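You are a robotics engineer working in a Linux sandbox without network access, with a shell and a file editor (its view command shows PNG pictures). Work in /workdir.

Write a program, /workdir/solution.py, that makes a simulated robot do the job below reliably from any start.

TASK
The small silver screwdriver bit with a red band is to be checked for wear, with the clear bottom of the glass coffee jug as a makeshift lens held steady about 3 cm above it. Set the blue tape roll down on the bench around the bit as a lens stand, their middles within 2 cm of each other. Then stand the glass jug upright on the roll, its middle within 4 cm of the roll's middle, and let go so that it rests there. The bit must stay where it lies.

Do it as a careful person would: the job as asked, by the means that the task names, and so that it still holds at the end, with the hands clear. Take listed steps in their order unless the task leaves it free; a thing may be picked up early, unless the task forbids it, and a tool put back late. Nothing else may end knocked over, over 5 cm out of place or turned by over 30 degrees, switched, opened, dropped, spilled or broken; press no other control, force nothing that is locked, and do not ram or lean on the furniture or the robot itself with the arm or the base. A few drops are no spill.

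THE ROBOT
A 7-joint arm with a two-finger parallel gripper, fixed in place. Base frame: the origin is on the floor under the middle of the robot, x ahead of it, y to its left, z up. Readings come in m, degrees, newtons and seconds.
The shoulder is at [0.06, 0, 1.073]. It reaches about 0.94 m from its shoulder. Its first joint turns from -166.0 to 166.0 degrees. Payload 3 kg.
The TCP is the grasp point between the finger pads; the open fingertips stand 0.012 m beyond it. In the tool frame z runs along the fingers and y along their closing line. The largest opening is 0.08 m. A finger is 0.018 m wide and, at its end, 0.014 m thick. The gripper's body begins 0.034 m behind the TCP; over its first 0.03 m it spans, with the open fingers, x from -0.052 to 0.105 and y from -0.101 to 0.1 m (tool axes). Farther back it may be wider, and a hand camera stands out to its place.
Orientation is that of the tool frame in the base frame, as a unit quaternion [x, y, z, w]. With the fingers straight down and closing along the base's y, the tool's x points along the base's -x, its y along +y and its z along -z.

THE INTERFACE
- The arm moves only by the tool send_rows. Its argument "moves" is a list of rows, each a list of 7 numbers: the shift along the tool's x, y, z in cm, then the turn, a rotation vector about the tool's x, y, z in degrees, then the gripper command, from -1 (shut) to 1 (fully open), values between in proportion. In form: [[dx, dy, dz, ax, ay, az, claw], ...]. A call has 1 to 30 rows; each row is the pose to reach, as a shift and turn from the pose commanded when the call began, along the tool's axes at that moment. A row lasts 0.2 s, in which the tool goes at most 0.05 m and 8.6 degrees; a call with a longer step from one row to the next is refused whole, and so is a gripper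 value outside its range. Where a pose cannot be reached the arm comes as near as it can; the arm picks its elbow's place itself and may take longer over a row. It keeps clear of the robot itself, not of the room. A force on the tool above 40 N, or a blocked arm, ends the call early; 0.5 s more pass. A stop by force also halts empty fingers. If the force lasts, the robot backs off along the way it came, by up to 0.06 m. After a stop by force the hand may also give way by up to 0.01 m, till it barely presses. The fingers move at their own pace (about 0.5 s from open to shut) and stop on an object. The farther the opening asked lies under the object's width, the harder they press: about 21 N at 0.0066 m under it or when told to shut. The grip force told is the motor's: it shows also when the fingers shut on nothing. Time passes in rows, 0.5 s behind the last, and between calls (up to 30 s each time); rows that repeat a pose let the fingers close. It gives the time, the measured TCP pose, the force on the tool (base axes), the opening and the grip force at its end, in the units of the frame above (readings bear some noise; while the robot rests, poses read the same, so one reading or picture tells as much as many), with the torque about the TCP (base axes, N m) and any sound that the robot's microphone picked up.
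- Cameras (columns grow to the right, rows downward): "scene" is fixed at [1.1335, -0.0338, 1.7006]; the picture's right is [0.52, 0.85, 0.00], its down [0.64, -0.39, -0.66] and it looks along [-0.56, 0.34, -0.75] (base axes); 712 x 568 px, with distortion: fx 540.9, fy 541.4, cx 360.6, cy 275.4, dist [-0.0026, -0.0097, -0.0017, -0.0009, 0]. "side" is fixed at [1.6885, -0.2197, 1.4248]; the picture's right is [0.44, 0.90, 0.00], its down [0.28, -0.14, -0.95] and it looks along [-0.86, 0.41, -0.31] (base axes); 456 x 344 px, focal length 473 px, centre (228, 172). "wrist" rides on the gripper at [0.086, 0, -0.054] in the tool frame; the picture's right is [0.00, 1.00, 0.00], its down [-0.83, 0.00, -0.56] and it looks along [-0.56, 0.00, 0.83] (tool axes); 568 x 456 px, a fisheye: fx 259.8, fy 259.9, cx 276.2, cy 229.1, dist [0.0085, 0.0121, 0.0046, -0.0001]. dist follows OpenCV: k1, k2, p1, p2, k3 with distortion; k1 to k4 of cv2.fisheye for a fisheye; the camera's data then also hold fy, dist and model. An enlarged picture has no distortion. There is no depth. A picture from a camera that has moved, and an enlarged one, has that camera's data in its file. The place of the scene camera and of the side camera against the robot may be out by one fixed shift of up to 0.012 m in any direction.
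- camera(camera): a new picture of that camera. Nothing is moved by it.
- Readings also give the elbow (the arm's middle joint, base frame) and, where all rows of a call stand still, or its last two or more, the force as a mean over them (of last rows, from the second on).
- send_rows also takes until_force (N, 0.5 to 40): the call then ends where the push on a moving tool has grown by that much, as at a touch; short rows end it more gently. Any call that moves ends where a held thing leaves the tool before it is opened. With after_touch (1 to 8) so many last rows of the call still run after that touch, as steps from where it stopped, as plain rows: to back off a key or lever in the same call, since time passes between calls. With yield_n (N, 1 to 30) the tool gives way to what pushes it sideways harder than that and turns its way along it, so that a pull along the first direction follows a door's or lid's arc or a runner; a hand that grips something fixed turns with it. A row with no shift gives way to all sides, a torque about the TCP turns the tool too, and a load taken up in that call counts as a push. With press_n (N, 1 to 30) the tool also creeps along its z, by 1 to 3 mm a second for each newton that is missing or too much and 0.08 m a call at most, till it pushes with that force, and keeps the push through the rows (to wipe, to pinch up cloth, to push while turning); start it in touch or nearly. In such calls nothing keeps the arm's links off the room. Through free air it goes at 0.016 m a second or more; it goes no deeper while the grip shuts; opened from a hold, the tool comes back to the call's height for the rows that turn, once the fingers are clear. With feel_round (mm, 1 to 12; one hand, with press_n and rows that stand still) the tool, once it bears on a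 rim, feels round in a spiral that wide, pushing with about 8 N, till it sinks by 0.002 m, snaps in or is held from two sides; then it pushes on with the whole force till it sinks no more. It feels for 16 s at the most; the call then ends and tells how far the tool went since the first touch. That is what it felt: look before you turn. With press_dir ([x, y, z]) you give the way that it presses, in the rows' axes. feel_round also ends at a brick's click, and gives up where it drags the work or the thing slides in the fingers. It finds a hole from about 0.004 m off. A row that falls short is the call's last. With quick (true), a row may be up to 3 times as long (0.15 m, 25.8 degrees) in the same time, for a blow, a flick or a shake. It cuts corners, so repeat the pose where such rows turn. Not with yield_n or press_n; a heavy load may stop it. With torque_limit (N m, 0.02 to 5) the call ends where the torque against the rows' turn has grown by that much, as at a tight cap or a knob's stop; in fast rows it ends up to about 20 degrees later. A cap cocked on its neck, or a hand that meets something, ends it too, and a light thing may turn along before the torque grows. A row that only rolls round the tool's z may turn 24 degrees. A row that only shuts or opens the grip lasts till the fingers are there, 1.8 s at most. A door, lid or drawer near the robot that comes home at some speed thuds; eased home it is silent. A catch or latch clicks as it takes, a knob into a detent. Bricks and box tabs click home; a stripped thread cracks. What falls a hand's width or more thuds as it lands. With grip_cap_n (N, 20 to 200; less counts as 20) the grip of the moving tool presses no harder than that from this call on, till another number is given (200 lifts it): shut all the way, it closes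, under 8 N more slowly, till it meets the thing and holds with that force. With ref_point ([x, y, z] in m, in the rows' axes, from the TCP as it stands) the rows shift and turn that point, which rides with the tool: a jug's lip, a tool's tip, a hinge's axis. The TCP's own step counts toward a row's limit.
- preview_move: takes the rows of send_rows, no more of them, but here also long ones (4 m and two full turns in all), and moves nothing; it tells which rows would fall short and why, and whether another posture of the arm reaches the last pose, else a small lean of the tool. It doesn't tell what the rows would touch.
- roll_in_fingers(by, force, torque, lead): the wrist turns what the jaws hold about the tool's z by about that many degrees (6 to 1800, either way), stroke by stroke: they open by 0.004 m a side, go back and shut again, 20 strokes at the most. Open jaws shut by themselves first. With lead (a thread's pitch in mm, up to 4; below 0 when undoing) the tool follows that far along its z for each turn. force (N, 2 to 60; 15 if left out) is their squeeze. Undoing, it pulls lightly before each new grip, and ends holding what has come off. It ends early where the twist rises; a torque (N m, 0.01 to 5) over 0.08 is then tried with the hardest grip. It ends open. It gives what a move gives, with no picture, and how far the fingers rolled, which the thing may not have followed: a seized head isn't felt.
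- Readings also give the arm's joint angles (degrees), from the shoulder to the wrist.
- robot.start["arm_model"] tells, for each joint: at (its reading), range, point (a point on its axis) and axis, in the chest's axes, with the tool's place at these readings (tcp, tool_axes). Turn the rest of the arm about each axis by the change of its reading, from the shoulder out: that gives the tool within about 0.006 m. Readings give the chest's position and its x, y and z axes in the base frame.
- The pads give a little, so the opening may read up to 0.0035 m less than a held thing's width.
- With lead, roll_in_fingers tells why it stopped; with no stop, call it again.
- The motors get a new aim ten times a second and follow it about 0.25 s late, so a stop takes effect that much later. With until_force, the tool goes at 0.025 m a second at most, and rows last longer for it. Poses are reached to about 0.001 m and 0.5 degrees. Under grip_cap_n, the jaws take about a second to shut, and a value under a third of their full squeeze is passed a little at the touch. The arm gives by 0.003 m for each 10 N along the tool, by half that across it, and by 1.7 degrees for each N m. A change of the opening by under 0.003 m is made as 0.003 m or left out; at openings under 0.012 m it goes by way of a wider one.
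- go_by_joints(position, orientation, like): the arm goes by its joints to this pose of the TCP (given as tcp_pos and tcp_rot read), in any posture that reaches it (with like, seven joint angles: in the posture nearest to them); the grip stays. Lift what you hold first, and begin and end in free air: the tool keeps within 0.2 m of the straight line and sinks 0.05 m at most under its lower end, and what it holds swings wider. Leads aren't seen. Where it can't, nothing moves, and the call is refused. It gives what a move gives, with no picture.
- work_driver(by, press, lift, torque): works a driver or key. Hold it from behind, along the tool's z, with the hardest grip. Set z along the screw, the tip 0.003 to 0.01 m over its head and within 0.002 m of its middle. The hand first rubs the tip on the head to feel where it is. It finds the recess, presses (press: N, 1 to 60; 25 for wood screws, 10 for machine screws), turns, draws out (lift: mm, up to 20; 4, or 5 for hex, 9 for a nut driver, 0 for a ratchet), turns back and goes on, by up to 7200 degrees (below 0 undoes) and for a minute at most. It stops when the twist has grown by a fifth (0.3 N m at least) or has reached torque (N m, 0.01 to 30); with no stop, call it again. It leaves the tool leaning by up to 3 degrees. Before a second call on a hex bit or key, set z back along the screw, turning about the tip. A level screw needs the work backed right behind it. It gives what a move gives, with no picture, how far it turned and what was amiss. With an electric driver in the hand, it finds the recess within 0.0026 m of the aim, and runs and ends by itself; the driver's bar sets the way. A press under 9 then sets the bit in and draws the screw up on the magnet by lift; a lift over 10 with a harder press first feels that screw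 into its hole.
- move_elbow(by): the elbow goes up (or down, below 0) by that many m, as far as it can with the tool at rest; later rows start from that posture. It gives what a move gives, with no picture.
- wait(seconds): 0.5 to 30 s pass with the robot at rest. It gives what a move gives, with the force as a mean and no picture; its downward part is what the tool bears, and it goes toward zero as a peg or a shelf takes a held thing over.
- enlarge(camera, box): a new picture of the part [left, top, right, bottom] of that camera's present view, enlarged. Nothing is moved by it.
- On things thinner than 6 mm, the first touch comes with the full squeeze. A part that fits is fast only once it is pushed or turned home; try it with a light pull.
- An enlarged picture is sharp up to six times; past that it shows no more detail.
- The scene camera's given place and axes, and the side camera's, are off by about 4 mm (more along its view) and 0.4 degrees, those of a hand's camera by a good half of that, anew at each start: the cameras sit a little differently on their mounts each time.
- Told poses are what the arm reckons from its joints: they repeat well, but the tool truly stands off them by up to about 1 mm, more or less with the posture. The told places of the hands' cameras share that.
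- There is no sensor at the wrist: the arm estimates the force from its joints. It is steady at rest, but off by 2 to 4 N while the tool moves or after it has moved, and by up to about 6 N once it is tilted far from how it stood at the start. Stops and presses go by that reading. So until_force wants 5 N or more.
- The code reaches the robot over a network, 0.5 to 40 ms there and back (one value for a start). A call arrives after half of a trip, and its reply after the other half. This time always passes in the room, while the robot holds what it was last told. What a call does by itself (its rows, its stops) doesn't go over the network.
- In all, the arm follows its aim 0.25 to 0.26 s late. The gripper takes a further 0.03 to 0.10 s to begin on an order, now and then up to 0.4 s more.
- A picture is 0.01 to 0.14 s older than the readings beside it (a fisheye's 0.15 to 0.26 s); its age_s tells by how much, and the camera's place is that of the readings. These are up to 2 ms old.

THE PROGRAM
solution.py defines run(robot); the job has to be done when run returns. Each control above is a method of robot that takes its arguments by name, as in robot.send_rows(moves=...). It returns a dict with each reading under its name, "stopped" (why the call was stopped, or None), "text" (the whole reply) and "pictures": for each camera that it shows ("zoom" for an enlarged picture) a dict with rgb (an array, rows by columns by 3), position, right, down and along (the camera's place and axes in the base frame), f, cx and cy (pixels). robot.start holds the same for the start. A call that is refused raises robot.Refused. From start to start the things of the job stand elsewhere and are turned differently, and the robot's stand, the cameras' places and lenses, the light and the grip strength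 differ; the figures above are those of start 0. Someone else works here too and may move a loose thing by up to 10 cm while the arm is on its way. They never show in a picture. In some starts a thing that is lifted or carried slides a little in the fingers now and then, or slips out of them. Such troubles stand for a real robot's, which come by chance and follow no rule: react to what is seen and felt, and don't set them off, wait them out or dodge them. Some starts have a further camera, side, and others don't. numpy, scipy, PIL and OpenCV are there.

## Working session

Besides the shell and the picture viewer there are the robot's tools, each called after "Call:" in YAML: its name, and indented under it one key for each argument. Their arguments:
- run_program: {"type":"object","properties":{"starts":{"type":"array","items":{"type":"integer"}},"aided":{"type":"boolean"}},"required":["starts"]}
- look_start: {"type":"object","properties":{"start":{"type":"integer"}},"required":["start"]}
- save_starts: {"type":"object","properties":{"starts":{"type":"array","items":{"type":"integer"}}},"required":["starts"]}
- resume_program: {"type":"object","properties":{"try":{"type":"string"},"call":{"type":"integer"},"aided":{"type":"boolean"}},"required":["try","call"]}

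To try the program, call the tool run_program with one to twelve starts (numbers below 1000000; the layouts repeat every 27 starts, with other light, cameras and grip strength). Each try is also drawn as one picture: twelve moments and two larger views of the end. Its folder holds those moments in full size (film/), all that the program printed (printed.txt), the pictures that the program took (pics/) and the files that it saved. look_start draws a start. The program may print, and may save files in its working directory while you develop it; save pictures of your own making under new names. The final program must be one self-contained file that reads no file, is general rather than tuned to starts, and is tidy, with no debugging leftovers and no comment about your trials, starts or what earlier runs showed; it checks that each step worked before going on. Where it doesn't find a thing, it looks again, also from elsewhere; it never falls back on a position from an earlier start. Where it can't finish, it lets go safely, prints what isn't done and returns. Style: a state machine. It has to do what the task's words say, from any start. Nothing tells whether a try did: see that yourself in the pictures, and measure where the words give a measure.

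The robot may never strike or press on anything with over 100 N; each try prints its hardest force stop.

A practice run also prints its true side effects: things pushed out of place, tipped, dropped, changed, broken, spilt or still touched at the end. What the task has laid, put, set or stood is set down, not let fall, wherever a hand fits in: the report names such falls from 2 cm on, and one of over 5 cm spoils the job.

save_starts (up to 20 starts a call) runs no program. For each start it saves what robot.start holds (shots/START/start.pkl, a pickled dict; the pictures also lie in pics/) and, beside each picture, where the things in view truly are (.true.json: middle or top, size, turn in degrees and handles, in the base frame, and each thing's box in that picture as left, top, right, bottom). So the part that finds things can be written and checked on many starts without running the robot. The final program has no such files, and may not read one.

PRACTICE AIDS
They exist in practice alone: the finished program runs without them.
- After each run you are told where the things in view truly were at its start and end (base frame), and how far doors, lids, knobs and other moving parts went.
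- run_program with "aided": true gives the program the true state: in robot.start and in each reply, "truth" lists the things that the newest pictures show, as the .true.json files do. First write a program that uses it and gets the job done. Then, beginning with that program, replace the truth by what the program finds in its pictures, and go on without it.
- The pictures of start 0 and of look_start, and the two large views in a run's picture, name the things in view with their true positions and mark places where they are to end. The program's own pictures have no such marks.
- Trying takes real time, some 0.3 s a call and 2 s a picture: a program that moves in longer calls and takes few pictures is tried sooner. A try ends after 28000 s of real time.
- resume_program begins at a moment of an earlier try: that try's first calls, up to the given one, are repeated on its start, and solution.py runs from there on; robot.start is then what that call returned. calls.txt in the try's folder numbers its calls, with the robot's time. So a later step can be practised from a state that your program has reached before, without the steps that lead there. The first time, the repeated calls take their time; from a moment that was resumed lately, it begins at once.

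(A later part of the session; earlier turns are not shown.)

View /workdir/runs/014_start1095/film.png

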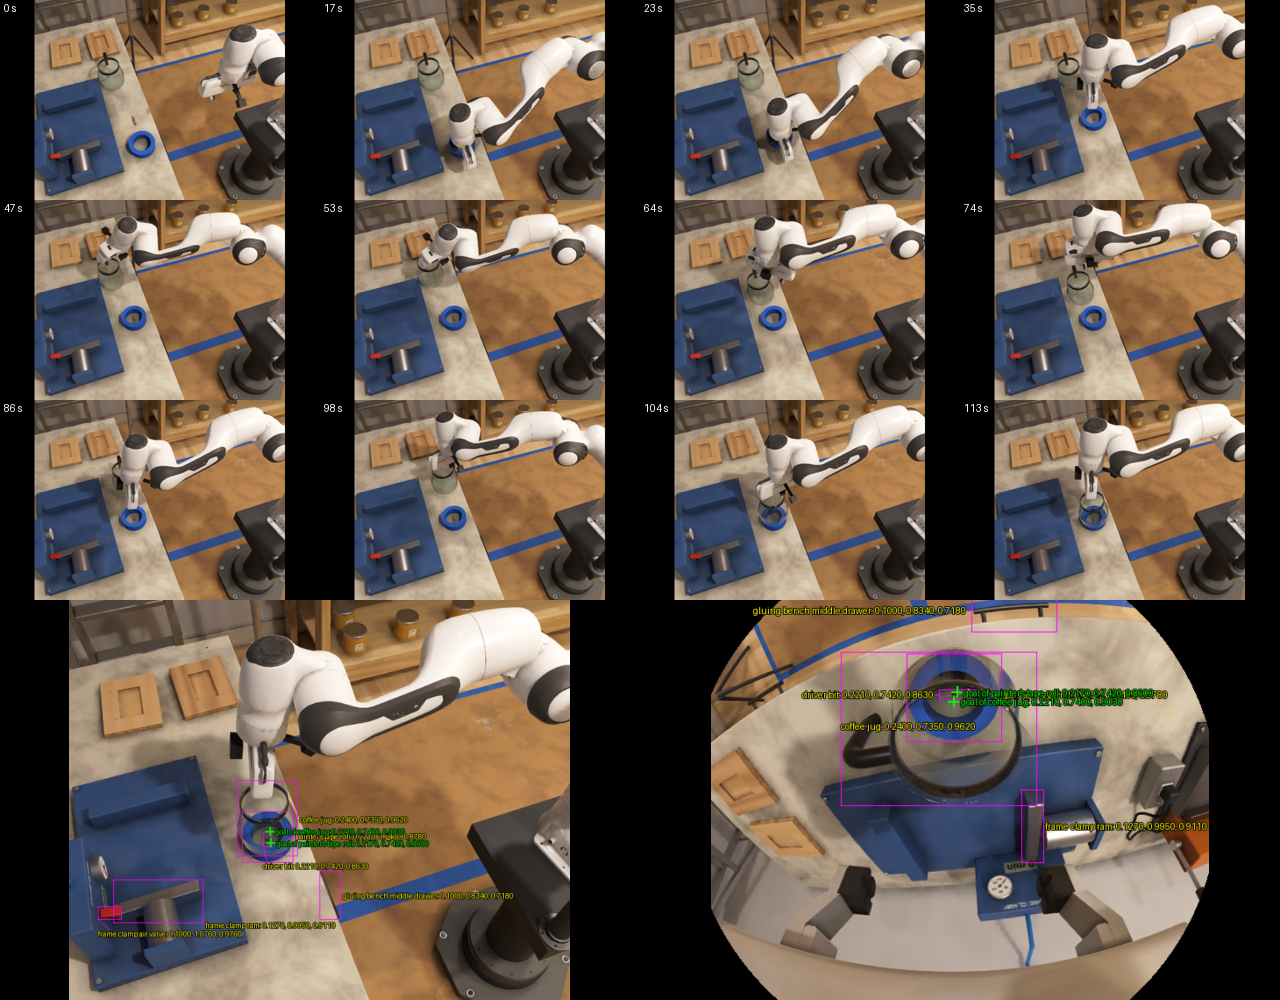

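View /workdir/runs/014_start1098/film.png

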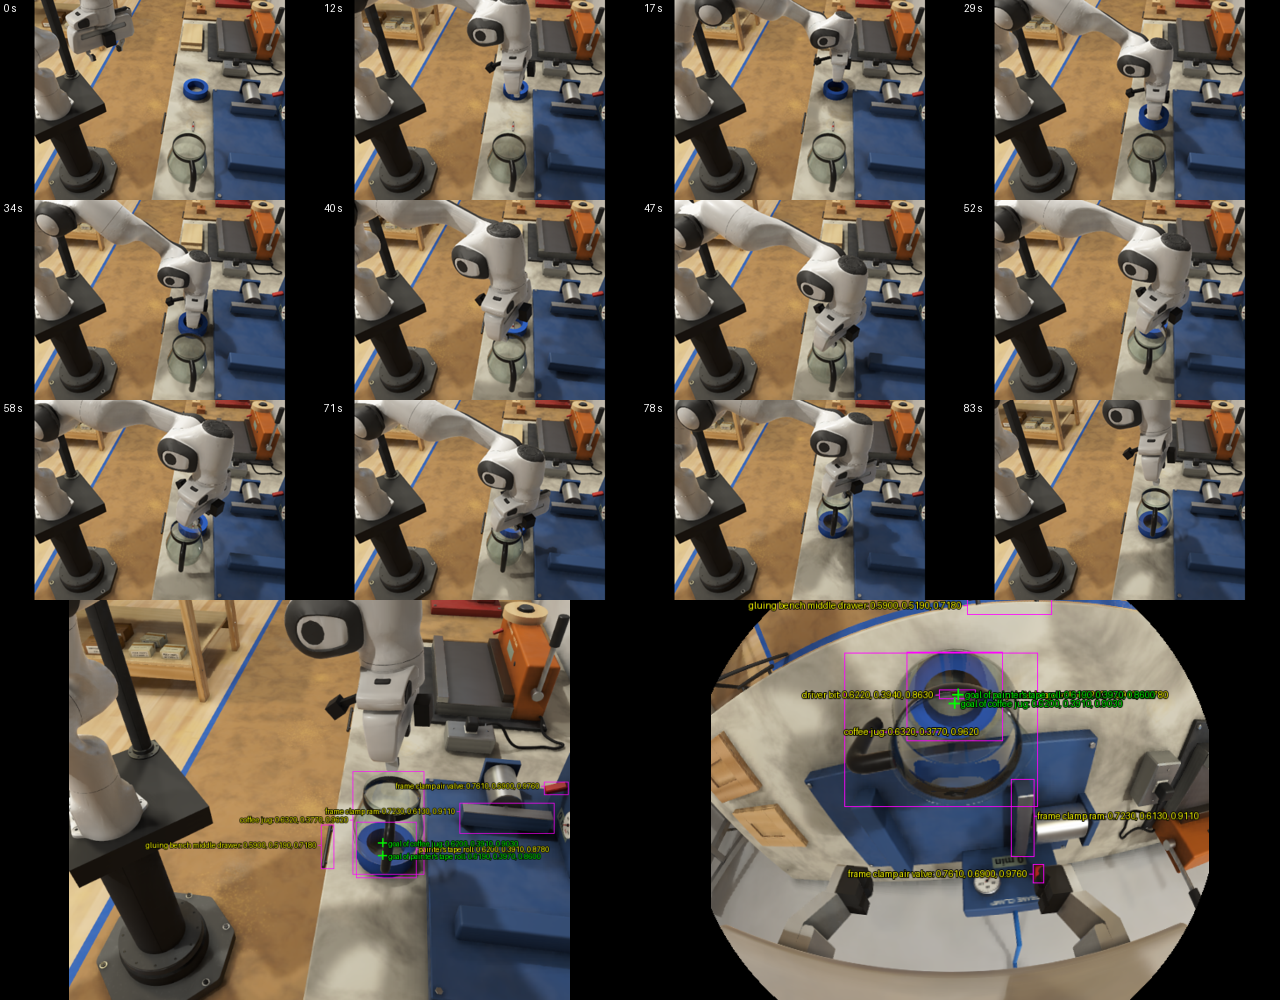

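```bash
cd /workdir && cat solution.py | sed -n 1,330p
```

```text
"""Set the tape roll down around the screwdriver bit, then stand the glass jug on the roll.

The roll and the jug's black collar are found by fitting their outlines in the pictures, the
bit by its red band. Both things are pinched by the wall from above, carried low, watched in
the hand and lowered until they touch. Lengths are in metres, angles in radians, places in
the robot's base frame.
"""
from collections import namedtuple
from itertools import product

import cv2
import numpy as np
from scipy.spatial.transform import Rotation

UP = np.array([0.0, 0.0, 1.0])
BENCH = 0.86  # height of the bench top

# Upright tubes: radii, and the heights of both rims over the foot of the thing.
Tube = namedtuple("Tube", "inner outer low high")
ROLL = Tube(0.0374, 0.0557, 0.0, 0.036)
COLLAR = Tube(0.0491, 0.0502, 0.109, 0.1238)
JUG_RADIUS = 0.064
HANDLE_LINE = np.array([[0.056, 0.116], [0.086, 0.116], [0.099, 0.103], [0.099, 0.040]])  # (radius, height)
HANDLE_RADIUS = 0.008
HANDLE_REACH = 0.109


def level(angle):
    """Horizontal unit vector(s) at the given angle(s) from the base's x."""
    return np.stack([np.cos(angle), np.sin(angle), np.zeros_like(angle)], -1)


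def bearing(vector):
    return np.arctan2(vector[1], vector[0])


def wrap(angle):
    return (angle + np.pi) % (2 * np.pi) - np.pi


def unit(vectors):
    return vectors / (np.linalg.norm(vectors, axis=-1, keepdims=True) + 1e-12)


def apart(a, b):
    """Horizontal distance."""
    return np.linalg.norm((np.asarray(a) - b)[..., :2], axis=-1)


def at_height(point, z):
    return np.array([point[0], point[1], z])


# ---------------------------------------------------------------------------- seeing

class View:
    """A picture with its camera model and the colour cues drawn from it."""

    def __init__(self, picture, hand=None):
        self.eye = np.array(picture["position"], float)
        self.axes = np.array([picture["right"], picture["down"], picture["along"]], float)
        self.focal = np.array([picture["f"], picture.get("fy", picture["f"])], float)
        self.centre = np.array([picture["cx"], picture["cy"]], float)
        self.fisheye = picture.get("model") == "fisheye"
        self.dist = np.r_[np.array(picture.get("dist", []), float), np.zeros(5)]
        self.rgb = cv2.GaussianBlur(picture["rgb"].astype(np.float32), (0, 0), 0.7)
        red, green, blue = cv2.split(np.log(self.rgb + 8))
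        self.blue = blue - red
        self.red = red - np.maximum(green, blue)
        self.dark = -np.maximum(np.maximum(red, green), blue)
        self.open = np.ones(self.dark.shape, np.float32)
        if self.fisheye:
            self._mask_lens_rim()
        if hand is not None:
            self._mask_hand(*hand)

    def _mask_lens_rim(self):
        rows, columns = np.indices(self.dark.shape)
        angle = np.hypot(columns - self.centre[0], rows - self.centre[1]) / self.focal[0]
        self.open[angle > 1.06] = 0

    def _mask_hand(self, tcp, axes, width):
        def hide(corners):
            pixels = self.project(tcp + np.array(corners) @ axes.T)
            cv2.fillConvexPoly(self.open, cv2.convexHull(pixels.astype(np.int32)), 0)

        for side in (-1, 1):
            for sections in (((0.014, -0.002, 0.018), (-0.011, -0.002, 0.018)),
                             ((-0.007, 0.002, 0.018), (-0.026, 0.012, 0.034), (-0.04, 0.012, 0.036))):
                hide([(x, side * (width / 2 + y), z) for z, *span in sections
                      for y in span for x in (-0.012, 0.012)])
        for y in np.arange(-0.12, 0.12, 0.02):
            hide([(x, y + dy, z) for x, z in ((0.0, -0.028), (0.03, -0.036), (0.03, -0.07)) for dy in (0, 0.02)])

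    def project(self, points):
        q = (np.asarray(points) - self.eye) @ self.axes.T
        k = self.dist
        if self.fisheye:
            r = np.hypot(q[..., 0], q[..., 1]) + 1e-12
            t = np.minimum(np.arctan2(r, q[..., 2]), 1.7)
            bent = t * (1 + t**2 * (k[0] + t**2 * (k[1] + t**2 * (k[2] + t**2 * k[3]))))
            flat = q[..., :2] * (bent / r)[..., None]
        else:
            x, y = np.moveaxis(q[..., :2] / np.maximum(q[..., 2:], 1e-3), -1, 0)
            x, y = np.clip(x, -1.5, 1.5), np.clip(y, -1.5, 1.5)
            r2 = x * x + y * y
            gain = 1 + r2 * (k[0] + r2 * (k[1] + r2 * k[4]))
            flat = np.stack([x * gain + 2 * k[2] * x * y + k[3] * (r2 + 2 * x * x),
                             y * gain + 2 * k[3] * x * y + k[2] * (r2 + 2 * y * y)], -1)
        return flat * self.focal + self.centre - 0.5

    @staticmethod
    def sample(image, pixels):
        """Image values at a two-dimensional array of pixels; zero outside the picture."""
        return cv2.remap(image, pixels.astype(np.float32), None, cv2.INTER_LINEAR)

    def pixel_size(self, point):
        return np.linalg.norm(point - self.eye) / self.focal[0]


class TopView:
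    """A square of a horizontal plane, as a view shows it."""

    def __init__(self, view, middle, half, z, cell):
        ticks = np.arange(-half, half + cell / 2, cell)
        x, y = np.meshgrid(middle[0] + ticks, middle[1] + ticks)
        self.cell = cell
        self.points = np.stack([x, y, np.full_like(x, z)], -1)
        self.pixels = view.project(self.points)
        self.open = view.sample(view.open, self.pixels) > 0.99

    def of(self, image):
        return View.sample(image, self.pixels)

    def disc(self, radius):
        size = 2 * max(1, round(radius / self.cell)) + 1
        return cv2.getStructuringElement(cv2.MORPH_ELLIPSE, (size, size))

    def ring(self, inner, outer):
        n = int(outer / self.cell) + 1
        radius = np.hypot(*np.mgrid[-n:n + 1, -n:n + 1]) * self.cell
        return (radius >= inner) & (radius <= outer)

    def ring_mean(self, values, inner, outer):
        """Mean of the visible values on a ring around each cell, and the visible share of that ring."""
        kernel = self.ring(inner, outer).astype(np.float32)
        kernel /= kernel.sum()
        shown = self.open.astype(np.float32)
        share = cv2.filter2D(shown, -1, kernel, borderType=cv2.BORDER_CONSTANT)
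        total = cv2.filter2D(values * shown, -1, kernel, borderType=cv2.BORDER_CONSTANT)
        return total / np.maximum(share, 0.05), share

    def peaks(self, score, count, spacing):
        score = score.copy()
        for _ in range(count):
            best = np.unravel_index(np.argmax(score), score.shape)
            if score[best] <= 0:
                return
            yield self.points[best]
            score[apart(self.points, self.points[best]) < spacing] = 0


# foot: middle of the underside; axis: its upward direction; fit: share of the outline that
# the picture bears out; shown: share of the outline that is in view.
Seen = namedtuple("Seen", "foot axis fit shown handle", defaults=(None,))
Edge = namedtuple("Edge", "normal offset")  # the clamp's plate lies where point @ normal > offset


def upright_turn(axis):
    """The shortest rotation that takes the vertical to the axis."""
    pivot = np.cross(UP, axis)
    return Rotation.from_rotvec(unit(pivot) * np.arctan2(np.linalg.norm(pivot), axis[2])).as_matrix()


def tilt_of(axis):
    return np.arccos(np.clip(axis[2], -1, 1))


def misses_tube(tube, eye, points):
    """Whether the sight lines through the points pass the tube by (all in the tube's frame)."""
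    rays = points - eye
    drop = np.where(np.abs(rays[:, 2]) < 1e-6, 1e-6, rays[:, 2])
    ends = [eye[:2] + rays[:, :2] * np.maximum((z - eye[2]) / drop, 0)[:, None] for z in (tube.low, tube.high)]
    span = ends[1] - ends[0]
    along = np.clip(-(ends[0] * span).sum(1) / ((span * span).sum(1) + 1e-12), 0, 1)
    nearest = np.linalg.norm(ends[0] + along[:, None] * span, axis=1)
    farthest = np.linalg.norm(ends, axis=2).max(0)
    return (nearest > tube.outer) | (farthest < tube.inner)


def outline(view, tube, foot, axis):
    """Points of the tube's rims that lie on its outline, and their outward normals in the picture."""
    turn = upright_turn(axis)
    eye = (view.eye - foot) @ turn
    spokes = level(np.linspace(0, 2 * np.pi, 72, endpoint=False))
    rims = [(r, z) for r in (tube.inner, tube.outer) for z in (tube.low, tube.high)]
    points = np.concatenate([spokes * r + UP * z for r, z in rims])
    tangents = np.tile(np.cross(UP, spokes), (len(rims), 1))
    across = unit(np.cross(tangents, points - eye)) * 2e-4
    ahead, behind = misses_tube(tube, eye, points + across), misses_tube(tube, eye, points - across)
    keep = ahead != behind
    across = np.where(ahead[:, None], across, -across)[keep] @ turn.T
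    points, tangents = foot + points[keep] @ turn.T, tangents[keep] @ turn.T
    pixels = view.project(points)
    normals = unit(view.project(points + tangents * 1e-4) - pixels)[:, ::-1] * [1, -1]
    outward = np.sign(((view.project(points + across) - pixels) * normals).sum(1))
    return points, normals * outward[:, None]


def find_edges(view, cue, pixels, normals, reach):
    """Along each normal: the offset and depth of the cue's clearest fall, and whether it is in view."""
    steps = np.arange(-round(reach) - 1, round(reach) + 1.1, 0.5)
    lines = pixels[:, None] + steps[:, None] * normals[:, None]
    profile = view.sample(cue, lines)
    shown = view.sample(view.open, lines) > 0.99
    shown = shown[:, :-4] & shown[:, 4:]
    fall = (profile[:, :-4] - profile[:, 4:]) * shown
    offsets = steps[2:-2]
    best = np.argmax(fall * np.exp(-0.5 * (offsets / (reach + 1)) ** 2), 1)
    return offsets[best], fall[np.arange(len(best)), best], shown[:, len(offsets) // 2]


def fit_tube(view, cue, tube, foot, axis=UP, slack=0.012, loose=False):
    """Shift the tube until its outline lies on the cue's edges; a loose one may also rise and lean."""
    freedoms = [0, 1, 2, 3, 4] if loose else [0, 1]
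    stiffness = np.diag([1 / 0.02, 1 / 0.02, 1 / 0.02, 1 / 0.1, 1 / 0.1])[np.ix_(freedoms, freedoms)]
    height = (tube.low + tube.high) / 2
    middle = foot + axis * height
    widest = slack / view.pixel_size(middle)
    for reach in np.geomspace(max(widest, 3), 2.5, 7):
        points, normals = outline(view, tube, middle - axis * height, axis)
        if len(points) < 10:
            return Seen(foot, axis, 0.0, 0.0)
        pixels = view.project(points)
        offsets, falls, _ = find_edges(view, cue, pixels, normals, reach)
        motions = [*np.eye(3), *(np.cross(pivot, points - middle) for pivot in np.eye(3)[:2])]
        slopes = np.stack([((view.project(points + 1e-5 * motions[i]) - pixels) * normals).sum(1) / 1e-5
                           for i in freedoms], 1)
        step = np.zeros(5)
        for spread in np.geomspace(reach, max(1.0, reach / 5), 5):
            weights = np.clip(falls / 0.3 - 0.2, 0, 1) / (1 + ((offsets - slopes @ step[freedoms]) / spread) ** 2) ** 2
            weighted = slopes.T * weights / spread**2
            step[freedoms] = np.linalg.solve(weighted @ slopes + stiffness**2, weighted @ offsets)
        middle = middle + step[:3]
        axis = Rotation.from_rotvec([*step[3:], 0]).apply(axis)
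    foot = middle - axis * height
    points, normals = outline(view, tube, foot, axis)
    if len(points) < 10:
        return Seen(foot, axis, 0.0, 0.0)
    allowed = max(1.5, 0.0012 / view.pixel_size(middle))
    offsets, falls, shown = find_edges(view, cue, view.project(points), normals, 2 * allowed + 1)
    met = shown & (np.abs(offsets) <= allowed) & (falls > 0.12)
    return Seen(foot, axis, met.sum() / max(shown.sum(), 1), shown.mean())


def fit_standing(view, cue, tube, foot, slack):
    """Fit a tube that stands at foot's height; seen from close by, it needs some play in height and lean."""
    seen = fit_tube(view, cue, tube, foot, slack=slack)
    if view.pixel_size(foot + UP * tube.high) > 0.0013:
        return seen
    seen = fit_tube(view, cue, tube, seen.foot, slack=0.008, loose=True)
    middle = seen.foot + seen.axis * (tube.low + tube.high) / 2
    stands = abs(seen.foot[2] - foot[2]) < 0.014 and tilt_of(seen.axis) < np.radians(8)
    return seen._replace(foot=at_height(middle, foot[2]), fit=seen.fit * stands)


def best_of(found, least):
    found = [thing for thing in found if thing.fit >= least]
    return max(found, key=lambda thing: thing.fit, default=None)


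def find_roll(view, middle, half):
    """The roll lying on the bench within half of middle, or None."""
    top = TopView(view, middle, half + 0.08, BENCH + ROLL.high, 0.003)
    blue = top.of(np.clip(view.blue, 0, 1.5))
    face, share = top.ring_mean(blue, ROLL.inner + 0.002, ROLL.outer - 0.002)
    around, _ = top.ring_mean(blue, ROLL.outer + 0.003, ROLL.outer + 0.02)
    hole, _ = top.ring_mean(blue, 0, ROLL.inner - 0.003)
    score = (face - 0.7 * around - 0.3 * hole) * (share > 0.5) * (face > 0.4)
    fits = [fit_standing(view, view.blue, ROLL, at_height(peak, BENCH), 0.012) for peak in top.peaks(score, 5, 0.03)]
    return best_of([fit for fit in fits if fit.shown > 0.5], 0.65)


def handle_points(angle):
    """Points along the middle of the jug's handle, from the jug's foot, for the given direction(s)."""
    line = np.concatenate([np.linspace(a, b, n, endpoint=False)
                           for a, b, n in zip(HANDLE_LINE, HANDLE_LINE[1:], (6, 3, 8))])
    return level(angle)[..., None, :] * line[:, :1] + UP * line[:, 1:]


def find_handle(view, foot):
    """Direction of the jug's handle, and how clearly it stands out dark there."""
    angles = np.radians(np.arange(0, 360, 2.0))
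    points = foot + handle_points(angles)
    across = unit(np.cross(np.gradient(points, axis=1), points - view.eye)) * (HANDLE_RADIUS + 0.004)
    pixels = [view.project(points + k * across) for k in (-1, -0.35, 0.35, 1)]
    left, inner_left, inner_right, right = (view.sample(view.dark, p) for p in pixels)
    shown = np.all([view.sample(view.open, p) > 0.99 for p in pixels], 0)
    core = (inner_left + inner_right) / 2
    contrast = np.clip(core - left, -0.3, 0.6) + np.clip(core - right, -0.3, 0.6)
    score = (contrast * shown).sum(1) / np.maximum(shown.sum(1), 8) / 1.2
    return angles[np.argmax(score)], score.max()


def find_jug(view, middle, half, base=BENCH):
    """The jug standing at the height base within half of middle, or None."""
    top = TopView(view, middle, half + 0.08, base + (COLLAR.low + COLLAR.high) / 2, 0.002)
    dark = np.where(top.open, top.of(view.dark), 0).astype(np.float32)
    ridge = np.clip(cv2.morphologyEx(dark, cv2.MORPH_TOPHAT, top.disc(0.02)), 0, 0.8)
    band, share = top.ring_mean(ridge, COLLAR.inner - 0.001, COLLAR.outer + 0.001)
    inside, _ = top.ring_mean(ridge, 0.02, 0.034)
    outside, _ = top.ring_mean(ridge, 0.062, 0.072)
    score = (band - (inside + outside) / 2) * (share > 0.5)
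    found = []
    for peak in top.peaks(score, 6, 0.02):
        jug = fit_standing(view, view.dark, COLLAR, at_height(peak, base), 0.006)
        handle, clearness = find_handle(view, jug.foot)
        if jug.shown > 0.45:
            found.append(jug._replace(fit=0.7 * jug.fit + 0.3 * clearness, handle=handle))
    return best_of(found, 0.68)


def shaft_contrast(view, band):
    """How clearly a thin straight shaft runs through the point."""
    spokes = level(np.radians(np.arange(0, 180, 4.0)))[:, None, None]
    along = np.r_[-16:-5, 6:17][:, None, None] * 0.001
    across = np.array([-8, -2, -1, 0, 1, 2, 8])[:, None] * 0.001
    points = band + spokes * along + np.cross(UP, spokes) * across
    dark = view.sample(view.dark, view.project(points).reshape(len(spokes), -1, 2)).reshape(points.shape[:3])
    left, right = dark[..., 1:-1] - dark[..., :1], dark[..., 1:-1] - dark[..., -1:]
```

Call:
run_program:
  starts: [1104,1105,1106,20007,20022,20023,20026,20027,345678,456789,567890,678901]

```text
start 1104: the program ran to its end; ended at 74 s after 59 calls; force stops 0; side effects: none; picture: runs/015_start1104/film.png
truly, at the start (base frame, m): painter's tape roll middle [0.533, 0.475, 0.878], turned 9.0 degrees; gluing bench top top [0.644, 0.332, 0.86], turned -45.0 degrees; coffee jug middle [0.851, 0.14, 0.926], turned -167.0 degrees; driver bit middle [0.684, 0.3, 0.863], turned 135.0 degrees
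truly, at the end (base frame, m): painter's tape roll middle [0.68, 0.298, 0.878], turned 4.0 degrees; gluing bench top top [0.644, 0.332, 0.86], turned -45.0 degrees; coffee jug middle [0.656, 0.293, 0.962], turned -164.0 degrees; driver bit middle [0.684, 0.3, 0.863], turned 135.0 degrees; frame clamp ram middle [0.758, 0.578, 0.911], slid to -0.0 (shut 0.0, open 0.035); frame clamp air valve middle [0.796, 0.655, 0.976], turned to -25.0 degrees (shut -25.0, open 25.0)
truly, parts that move: frame clamp ram slides from 0 (shut) to 35 (open) mm: -0 at the start, -0 to -0 on the way, -0 at the end; frame clamp air valve turns from -25 (shut) to 25 (open) degrees: -25 at the start, -25 to -25 on the way, -25 at the end; gluing bench middle drawer slides from 0 (shut) to 360 (open) mm: 0 at the start, 0 to 0 on the way, 0 at the end; edge bander lever turns from 0 (shut) to 60 (open) degrees: 0 at the start, 0 to 0 on the way, 0 at the end; gluing bench left drawer slides from 0 (shut) to 360 (open) mm: 0 at the start, 0 to 0 on the way, 0 at the end; gluing bench right drawer slides from 0 (shut) to 360 (open) mm: 0 at the start, 0 to 0 on the way, 0 at the end
grip: the tape roll is not where it was
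Done: the roll surrounds the bit, and the jug stands on the roll.

start 1105: the program ran to its end; ended at 70 s after 59 calls; force stops 0; side effects: none; picture: runs/015_start1105/film.png
truly, at the start (base frame, m): painter's tape roll middle [0.496, 0.457, 0.878], turned -41.0 degrees; gluing bench top top [0.679, 0.297, 0.86], turned -45.0 degrees; coffee jug middle [0.82, 0.139, 0.926], turned 172.0 degrees; driver bit middle [0.616, 0.385, 0.863], turned 135.0 degrees
truly, at the end (base frame, m): painter's tape roll middle [0.615, 0.384, 0.878], turned -34.0 degrees; gluing bench top top [0.679, 0.297, 0.86], turned -45.0 degrees; coffee jug middle [0.592, 0.387, 0.962], turned 178.0 degrees; driver bit middle [0.616, 0.385, 0.863], turned 135.0 degrees; frame clamp ram middle [0.794, 0.543, 0.911], slid to -0.0 (shut 0.0, open 0.035); frame clamp air valve middle [0.832, 0.619, 0.976], turned to -25.0 degrees (shut -25.0, open 25.0); edge bander plug middle [0.554, 0.737, 0.922], turned -45.0 degrees; gluing bench middle drawer middle [0.66, 0.448, 0.718], slid to 0.0 (shut 0.0, open 0.36)
truly, parts that move: frame clamp ram slides from 0 (shut) to 35 (open) mm: -0 at the start, -0 to -0 on the way, -0 at the end; frame clamp air valve turns from -25 (shut) to 25 (open) degrees: -25 at the start, -25 to -25 on the way, -25 at the end; gluing bench middle drawer slides from 0 (shut) to 360 (open) mm: 0 at the start, 0 to 0 on the way, 0 at the end; edge bander lever turns from 0 (shut) to 60 (open) degrees: 0 at the start, 0 to 0 on the way, 0 at the end; gluing bench left drawer slides from 0 (shut) to 360 (open) mm: 0 at the start, 0 to 0 on the way, 0 at the end; edge bander hot bar slides from 0 (shut) to 24 (open) mm: 0 at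 the start, 0 to 0 on the way, 0 at the end; gluing bench right drawer slides from 0 (shut) to 360 (open) mm: 0 at the start, 0 to 0 on the way, 0 at the end
grip: the tape roll is not where it was
Done: the roll surrounds the bit, and the jug stands on the roll.

start 1106: the program ran to its end; ended at 60 s after 49 calls; force stops 0; side effects: none; picture: runs/015_start1106/film.png
truly, at the start (base frame, m): painter's tape roll middle [0.544, 0.488, 0.878], turned -50.0 degrees; gluing bench top top [0.644, 0.332, 0.86], turned -45.0 degrees; coffee jug middle [0.833, 0.15, 0.926], turned -140.0 degrees; driver bit middle [0.611, 0.398, 0.863], turned 135.0 degrees
truly, at the end (base frame, m): painter's tape roll middle [0.609, 0.4, 0.878], turned -63.0 degrees; gluing bench top top [0.644, 0.332, 0.86], turned -45.0 degrees; coffee jug middle [0.593, 0.388, 0.962], turned -143.0 degrees; driver bit middle [0.611, 0.398, 0.863], turned 135.0 degrees; frame clamp ram middle [0.758, 0.578, 0.911], slid to -0.0 (shut 0.0, open 0.035); frame clamp air valve middle [0.796, 0.655, 0.976], turned to -25.0 degrees (shut -25.0, open 25.0); gluing bench middle drawer middle [0.625, 0.483, 0.718], slid to 0.0 (shut 0.0, open 0.36); edge bander plug middle [0.518, 0.773, 0.922], turned -45.0 degrees
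truly, parts that move: frame clamp ram slides from 0 (shut) to 35 (open) mm: -0 at the start, -0 to -0 on the way, -0 at the end; frame clamp air valve turns from -25 (shut) to 25 (open) degrees: -25 at the start, -25 to -25 on the way, -25 at the end; gluing bench middle drawer slides from 0 (shut) to 360 (open) mm: 0 at the start, 0 to 0 on the way, 0 at the end; edge bander lever turns from 0 (shut) to 60 (open) degrees: 0 at the start, 0 to 0 on the way, 0 at the end; gluing bench right drawer slides from 0 (shut) to 360 (open) mm: 0 at the start, 0 to 0 on the way, 0 at the end
Done: the roll surrounds the bit, and the jug stands on the roll.

start 20007: the program ran to its end; ended at 76 s after 52 calls; force stops 0; side effects: none; picture: runs/015_start20007/film.png
truly, at the start (base frame, m): painter's tape roll middle [0.601, 0.499, 0.878], turned -11.0 degrees; gluing bench top top [0.714, 0.332, 0.86], turned -45.0 degrees; coffee jug middle [0.893, 0.161, 0.926], turned 159.0 degrees; driver bit middle [0.741, 0.383, 0.863], turned 135.0 degrees
truly, at the end (base frame, m): painter's tape roll middle [0.731, 0.376, 0.878], turned -12.0 degrees; gluing bench top top [0.714, 0.332, 0.86], turned -45.0 degrees; coffee jug middle [0.709, 0.382, 0.962], turned 165.0 degrees; driver bit middle [0.741, 0.383, 0.863], turned 135.0 degrees; frame clamp ram middle [0.829, 0.578, 0.911], slid to -0.0 (shut 0.0, open 0.035); frame clamp air valve middle [0.867, 0.655, 0.976], turned to -25.0 degrees (shut -25.0, open 25.0); gluing bench middle drawer middle [0.696, 0.483, 0.718], slid to 0.0 (shut 0.0, open 0.36)
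truly, parts that move: frame clamp ram slides from 0 (shut) to 35 (open) mm: -0 at the start, -0 to -0 on the way, -0 at the end; frame clamp air valve turns from -25 (shut) to 25 (open) degrees: -25 at the start, -25 to -25 on the way, -25 at the end; gluing bench middle drawer slides from 0 (shut) to 360 (open) mm: 0 at the start, 0 to 0 on the way, 0 at the end; edge bander lever turns from 0 (shut) to 60 (open) degrees: 0 at the start, 0 to 0 on the way, 0 at the end; gluing bench left drawer slides from 0 (shut) to 360 (open) mm: 0 at the start, 0 to 0 on the way, 0 at the end; gluing bench right drawer slides from 0 (shut) to 360 (open) mm: 0 at the start, 0 to 0 on the way, 0 at the end
Done: the roll surrounds the bit, and the jug stands on the roll.

start 20022: the program ran to its end; ended at 72 s after 52 calls; force stops 0; side effects: none; picture: runs/015_start20022/film.png
truly, at the start (base frame, m): painter's tape roll middle [0.085, 0.743, 0.878], turned -44.0 degrees; gluing bench top top [0.22, 0.74, 0.86], turned 0.0 degrees; coffee jug middle [0.495, 0.783, 0.926], turned 0.0 degrees; driver bit middle [0.221, 0.742, 0.863], turned 180.0 degrees
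truly, at the end (base frame, m): painter's tape roll middle [0.22, 0.74, 0.878], turned -43.0 degrees; gluing bench top top [0.22, 0.74, 0.86], turned 0.0 degrees; coffee jug middle [0.244, 0.743, 0.962], turned 0.0 degrees; driver bit middle [0.221, 0.742, 0.863], turned 180.0 degrees; frame clamp ram middle [0.127, 0.995, 0.911], slid to -0.0 (shut 0.0, open 0.035); frame clamp air valve middle [0.1, 1.076, 0.976], turned to -25.0 degrees (shut -25.0, open 25.0); gluing bench middle drawer middle [0.1, 0.834, 0.718], slid to 0.0 (shut 0.0, open 0.36)
truly, parts that move: frame clamp ram slides from 0 (shut) to 35 (open) mm: -0 at the start, -0 to -0 on the way, -0 at the end; frame clamp air valve turns from -25 (shut) to 25 (open) degrees: -25 at the start, -25 to -25 on the way, -25 at the end; gluing bench middle drawer slides from 0 (shut) to 360 (open) mm: 0 at the start, 0 to 0 on the way, 0 at the end; gluing bench right drawer slides from 0 (shut) to 360 (open) mm: 0 at the start, 0 to 0 on the way, 0 at the end
Done: the roll surrounds the bit, and the jug stands on the roll.

start 20023: the program ran to its end; ended at 61 s after 49 calls; force stops 0; side effects: none; picture: runs/015_start20023/film.png
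truly, at the start (base frame, m): painter's tape roll middle [0.544, 0.474, 0.878], turned 73.0 degrees; gluing bench top top [0.714, 0.332, 0.86], turned -45.0 degrees; coffee jug middle [0.87, 0.181, 0.926], turned -122.0 degrees; driver bit middle [0.696, 0.404, 0.863], turned 135.0 degrees
truly, at the end (base frame, m): painter's tape roll middle [0.693, 0.402, 0.878], turned 68.0 degrees; gluing bench top top [0.714, 0.332, 0.86], turned -45.0 degrees; coffee jug middle [0.681, 0.384, 0.962], turned -122.0 degrees; driver bit middle [0.696, 0.404, 0.863], turned 135.0 degrees; frame clamp ram middle [0.829, 0.578, 0.911], slid to -0.0 (shut 0.0, open 0.035); frame clamp air valve middle [0.867, 0.655, 0.976], turned to -25.0 degrees (shut -25.0, open 25.0); gluing bench middle drawer middle [0.696, 0.484, 0.718], slid to 0.0 (shut 0.0, open 0.36); edge bander plug middle [0.589, 0.773, 0.922], turned -45.0 degrees
truly, parts that move: frame clamp ram slides from 0 (shut) to 35 (open) mm: -0 at the start, -0 to -0 on the way, -0 at the end; frame clamp air valve turns from -25 (shut) to 25 (open) degrees: -25 at the start, -25 to -25 on the way, -25 at the end; gluing bench middle drawer slides from 0 (shut) to 360 (open) mm: 0 at the start, 0 to 0 on the way, 0 at the end; gluing bench left drawer slides from 0 (shut) to 360 (open) mm: 0 at the start, 0 to 0 on the way, 0 at the end; gluing bench right drawer slides from 0 (shut) to 360 (open) mm: 0 at the start, 0 to 0 on the way, 0 at the end
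Done: the roll surrounds the bit, and the jug stands on the roll.

start 20026: the program ran to its end; ended at 71 s after 60 calls; force stops 0; side effects: none; picture: runs/015_start20026/film.png
truly, at the start (base frame, m): painter's tape roll middle [0.539, 0.481, 0.878], turned 172.0 degrees; gluing bench top top [0.679, 0.368, 0.86], turned -45.0 degrees; coffee jug middle [0.868, 0.163, 0.926], turned -134.0 degrees; driver bit middle [0.731, 0.36, 0.863], turned 135.0 degrees
truly, at the end (base frame, m): painter's tape roll middle [0.728, 0.359, 0.878], turned 174.0 degrees; gluing bench top top [0.679, 0.368, 0.86], turned -45.0 degrees; coffee jug middle [0.716, 0.343, 0.962], turned -136.0 degrees; driver bit middle [0.731, 0.36, 0.863], turned 135.0 degrees; frame clamp ram middle [0.794, 0.613, 0.911], slid to -0.0 (shut 0.0, open 0.035); frame clamp air valve middle [0.832, 0.69, 0.976], turned to -25.0 degrees (shut -25.0, open 25.0); gluing bench middle drawer middle [0.66, 0.519, 0.718], slid to 0.0 (shut 0.0, open 0.36)
truly, parts that move: frame clamp ram slides from 0 (shut) to 35 (open) mm: -0 at the start, -0 to -0 on the way, -0 at the end; frame clamp air valve turns from -25 (shut) to 25 (open) degrees: -25 at the start, -25 to -25 on the way, -25 at the end; gluing bench middle drawer slides from 0 (shut) to 360 (open) mm: 0 at the start, 0 to 0 on the way, 0 at the end; gluing bench right drawer slides from 0 (shut) to 360 (open) mm: 0 at the start, 0 to 0 on the way, 0 at the end
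grip: the tape roll is not where it was
Done: the roll surrounds the bit, and the jug stands on the roll.

start 20027: the program ran to its end; ended at 76 s after 52 calls; force stops 0; side effects: none; picture: runs/015_start20027/film.png
truly, at the start (base frame, m): painter's tape roll middle [0.586, 0.45, 0.878], turned -4.0 degrees; gluing bench top top [0.679, 0.297, 0.86], turned -45.0 degrees; coffee jug middle [0.906, 0.084, 0.926], turned -177.0 degrees; driver bit middle [0.802, 0.251, 0.863], turned 135.0 degrees
truly, at the end (base frame, m): painter's tape roll middle [0.793, 0.244, 0.878], turned -4.0 degrees; gluing bench top top [0.679, 0.297, 0.86], turned -45.0 degrees; coffee jug middle [0.774, 0.246, 0.962], turned -171.0 degrees; driver bit middle [0.802, 0.251, 0.863], turned 135.0 degrees; frame clamp ram middle [0.794, 0.543, 0.911], slid to -0.0 (shut 0.0, open 0.035); frame clamp air valve middle [0.832, 0.619, 0.976], turned to -25.0 degrees (shut -25.0, open 25.0)
truly, parts that move: frame clamp ram slides from 0 (shut) to 35 (open) mm: -0 at the start, -0 to -0 on the way, -0 at the end; frame clamp air valve turns from -25 (shut) to 25 (open) degrees: -25 at the start, -25 to -25 on the way, -25 at the end; gluing bench middle drawer slides from 0 (shut) to 360 (open) mm: 0 at the start, 0 to 0 on the way, 0 at the end; edge bander lever turns from 0 (shut) to 60 (open) degrees: 0 at the start, 0 to 0 on the way, 0 at the end; gluing bench right drawer slides from 0 (shut) to 360 (open) mm: 0 at the start, 0 to 0 on the way, 0 at the end
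Done: the roll surrounds the bit, and the jug stands on the roll.

start 345678: the program ran to its end; ended at 88 s after 60 calls; force stops 0; side effects: none; picture: runs/015_start345678/film.png
truly, at the start (base frame, m): painter's tape roll middle [0.533, 0.475, 0.878], turned 9.0 degrees; gluing bench top top [0.644, 0.332, 0.86], turned -45.0 degrees; coffee jug middle [0.851, 0.14, 0.926], turned -167.0 degrees; driver bit middle [0.684, 0.3, 0.863], turned 135.0 degrees
truly, at the end (base frame, m): painter's tape roll middle [0.683, 0.3, 0.878], turned 0.0 degrees; gluing bench top top [0.644, 0.332, 0.86], turned -45.0 degrees; coffee jug middle [0.662, 0.299, 0.962], turned -164.0 degrees; driver bit middle [0.684, 0.3, 0.863], turned 135.0 degrees; frame clamp ram middle [0.758, 0.578, 0.911], slid to -0.0 (shut 0.0, open 0.035); frame clamp air valve middle [0.796, 0.655, 0.976], turned to -25.0 degrees (shut -25.0, open 25.0)
truly, parts that move: frame clamp ram slides from 0 (shut) to 35 (open) mm: -0 at the start, -0 to -0 on the way, -0 at the end; frame clamp air valve turns from -25 (shut) to 25 (open) degrees: -25 at the start, -25 to -25 on the way, -25 at the end; gluing bench middle drawer slides from 0 (shut) to 360 (open) mm: 0 at the start, 0 to 0 on the way, 0 at the end; edge bander lever turns from 0 (shut) to 60 (open) degrees: 0 at the start, 0 to 0 on the way, 0 at the end; gluing bench right drawer slides from 0 (shut) to 360 (open) mm: 0 at the start, 0 to 0 on the way, 0 at the end
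grip: the glass jug is not where it was
Done: the roll surrounds the bit, and the jug stands on the roll.

start 456789: the program ran to its end; ended at 70 s after 56 calls; force stops 0; side effects: none; picture: runs/015_start456789/film.png
truly, at the start (base frame, m): painter's tape roll middle [0.468, 0.471, 0.878], turned 102.0 degrees; gluing bench top top [0.679, 0.297, 0.86], turned -45.0 degrees; coffee jug middle [0.767, 0.224, 0.926], turned -89.0 degrees; driver bit middle [0.635, 0.398, 0.863], turned 135.0 degrees
truly, at the end (base frame, m): painter's tape roll middle [0.632, 0.396, 0.878], turned 101.0 degrees; gluing bench top top [0.679, 0.297, 0.86], turned -45.0 degrees; coffee jug middle [0.629, 0.379, 0.962], turned -94.0 degrees; driver bit middle [0.635, 0.398, 0.863], turned 135.0 degrees; frame clamp ram middle [0.794, 0.543, 0.911], slid to -0.0 (shut 0.0, open 0.035); frame clamp air valve middle [0.832, 0.62, 0.976], turned to -25.0 degrees (shut -25.0, open 25.0); edge bander plug middle [0.554, 0.738, 0.922], turned -45.0 degrees; gluing bench middle drawer middle [0.66, 0.448, 0.718], slid to 0.0 (shut 0.0, open 0.36)
truly, parts that move: frame clamp ram slides from 0 (shut) to 35 (open) mm: -0 at the start, -0 to -0 on the way, -0 at the end; frame clamp air valve turns from -25 (shut) to 25 (open) degrees: -25 at the start, -25 to -25 on the way, -25 at the end; gluing bench middle drawer slides from 0 (shut) to 360 (open) mm: 0 at the start, 0 to 0 on the way, 0 at the end; edge bander lever turns from 0 (shut) to 60 (open) degrees: 0 at the start, 0 to 0 on the way, 0 at the end; gluing bench left drawer slides from 0 (shut) to 360 (open) mm: 0 at the start, 0 to 0 on the way, 0 at the end
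grip: the tape roll is not where it was
Done: the roll surrounds the bit, and the jug stands on the roll.

start 567890: the program ran to its end; ended at 60 s after 50 calls; force stops 0; side effects: none; picture: runs/015_start567890/film.png
truly, at the start (base frame, m): painter's tape roll middle [0.544, 0.488, 0.878], turned -50.0 degrees; gluing bench top top [0.644, 0.332, 0.86], turned -45.0 degrees; coffee jug middle [0.833, 0.15, 0.926], turned -140.0 degrees; driver bit middle [0.611, 0.398, 0.863], turned 135.0 degrees
truly, at the end (base frame, m): painter's tape roll middle [0.607, 0.397, 0.878], turned -51.0 degrees; gluing bench top top [0.644, 0.332, 0.86], turned -45.0 degrees; coffee jug middle [0.59, 0.387, 0.962], turned -140.0 degrees; driver bit middle [0.611, 0.398, 0.863], turned 135.0 degrees; frame clamp ram middle [0.758, 0.578, 0.911], slid to -0.0 (shut 0.0, open 0.035); frame clamp air valve middle [0.796, 0.655, 0.976], turned to -25.0 degrees (shut -25.0, open 25.0); gluing bench middle drawer middle [0.625, 0.483, 0.718], slid to 0.0 (shut 0.0, open 0.36); edge bander plug middle [0.518, 0.773, 0.922], turned -45.0 degrees
truly, parts that move: frame clamp ram slides from 0 (shut) to 35 (open) mm: -0 at the start, -0 to -0 on the way, -0 at the end; frame clamp air valve turns from -25 (shut) to 25 (open) degrees: -25 at the start, -25 to -25 on the way, -25 at the end; gluing bench middle drawer slides from 0 (shut) to 360 (open) mm: 0 at the start, 0 to 0 on the way, 0 at the end; edge bander lever turns from 0 (shut) to 60 (open) degrees: 0 at the start, 0 to 0 on the way, 0 at the end; gluing bench right drawer slides from 0 (shut) to 360 (open) mm: 0 at the start, 0 to 0 on the way, 0 at the end
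Done: the roll surrounds the bit, and the jug stands on the roll.

start 678901: the program ran to its end; ended at 61 s after 49 calls; force stops 0; side effects: none; picture: runs/015_start678901/film.png
truly, at the start (base frame, m): painter's tape roll middle [0.519, 0.561, 0.878], turned -42.0 degrees; gluing bench top top [0.679, 0.368, 0.86], turned -45.0 degrees; coffee jug middle [0.793, 0.26, 0.926], turned 77.0 degrees; driver bit middle [0.57, 0.46, 0.863], turned 135.0 degrees
truly, at the end (base frame, m): painter's tape roll middle [0.567, 0.458, 0.878], turned -35.0 degrees; gluing bench top top [0.679, 0.368, 0.86], turned -45.0 degrees; coffee jug middle [0.569, 0.479, 0.962], turned 83.0 degrees; driver bit middle [0.57, 0.46, 0.863], turned 135.0 degrees; frame clamp ram middle [0.794, 0.613, 0.911], slid to -0.0 (shut 0.0, open 0.035); frame clamp air valve middle [0.832, 0.69, 0.976], turned to -25.0 degrees (shut -25.0, open 25.0); edge bander plug middle [0.554, 0.808, 0.922], turned -45.0 degrees; gluing bench middle drawer middle [0.66, 0.519, 0.718], slid to 0.0 (shut 0.0, open 0.36)
truly, parts that move: frame clamp ram slides from 0 (shut) to 35 (open) mm: -0 at the start, -0 to -0 on the way, -0 at the end; frame clamp air valve turns from -25 (shut) to 25 (open) degrees: -25 at the start, -25 to -25 on the way, -25 at the end; gluing bench middle drawer slides from 0 (shut) to 360 (open) mm: 0 at the start, 0 to 0 on the way, 0 at the end; edge bander lever turns from 0 (shut) to 60 (open) degrees: 0 at the start, 0 to 0 on the way, 0 at the end; gluing bench left drawer slides from 0 (shut) to 360 (open) mm: 0 at the start, 0 to 0 on the way, 0 at the end; gluing bench right drawer slides from 0 (shut) to 360 (open) mm: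 0 at the start, 0 to 0 on the way, 0 at the end
Done: the roll surrounds the bit, and the jug stands on the roll.
```

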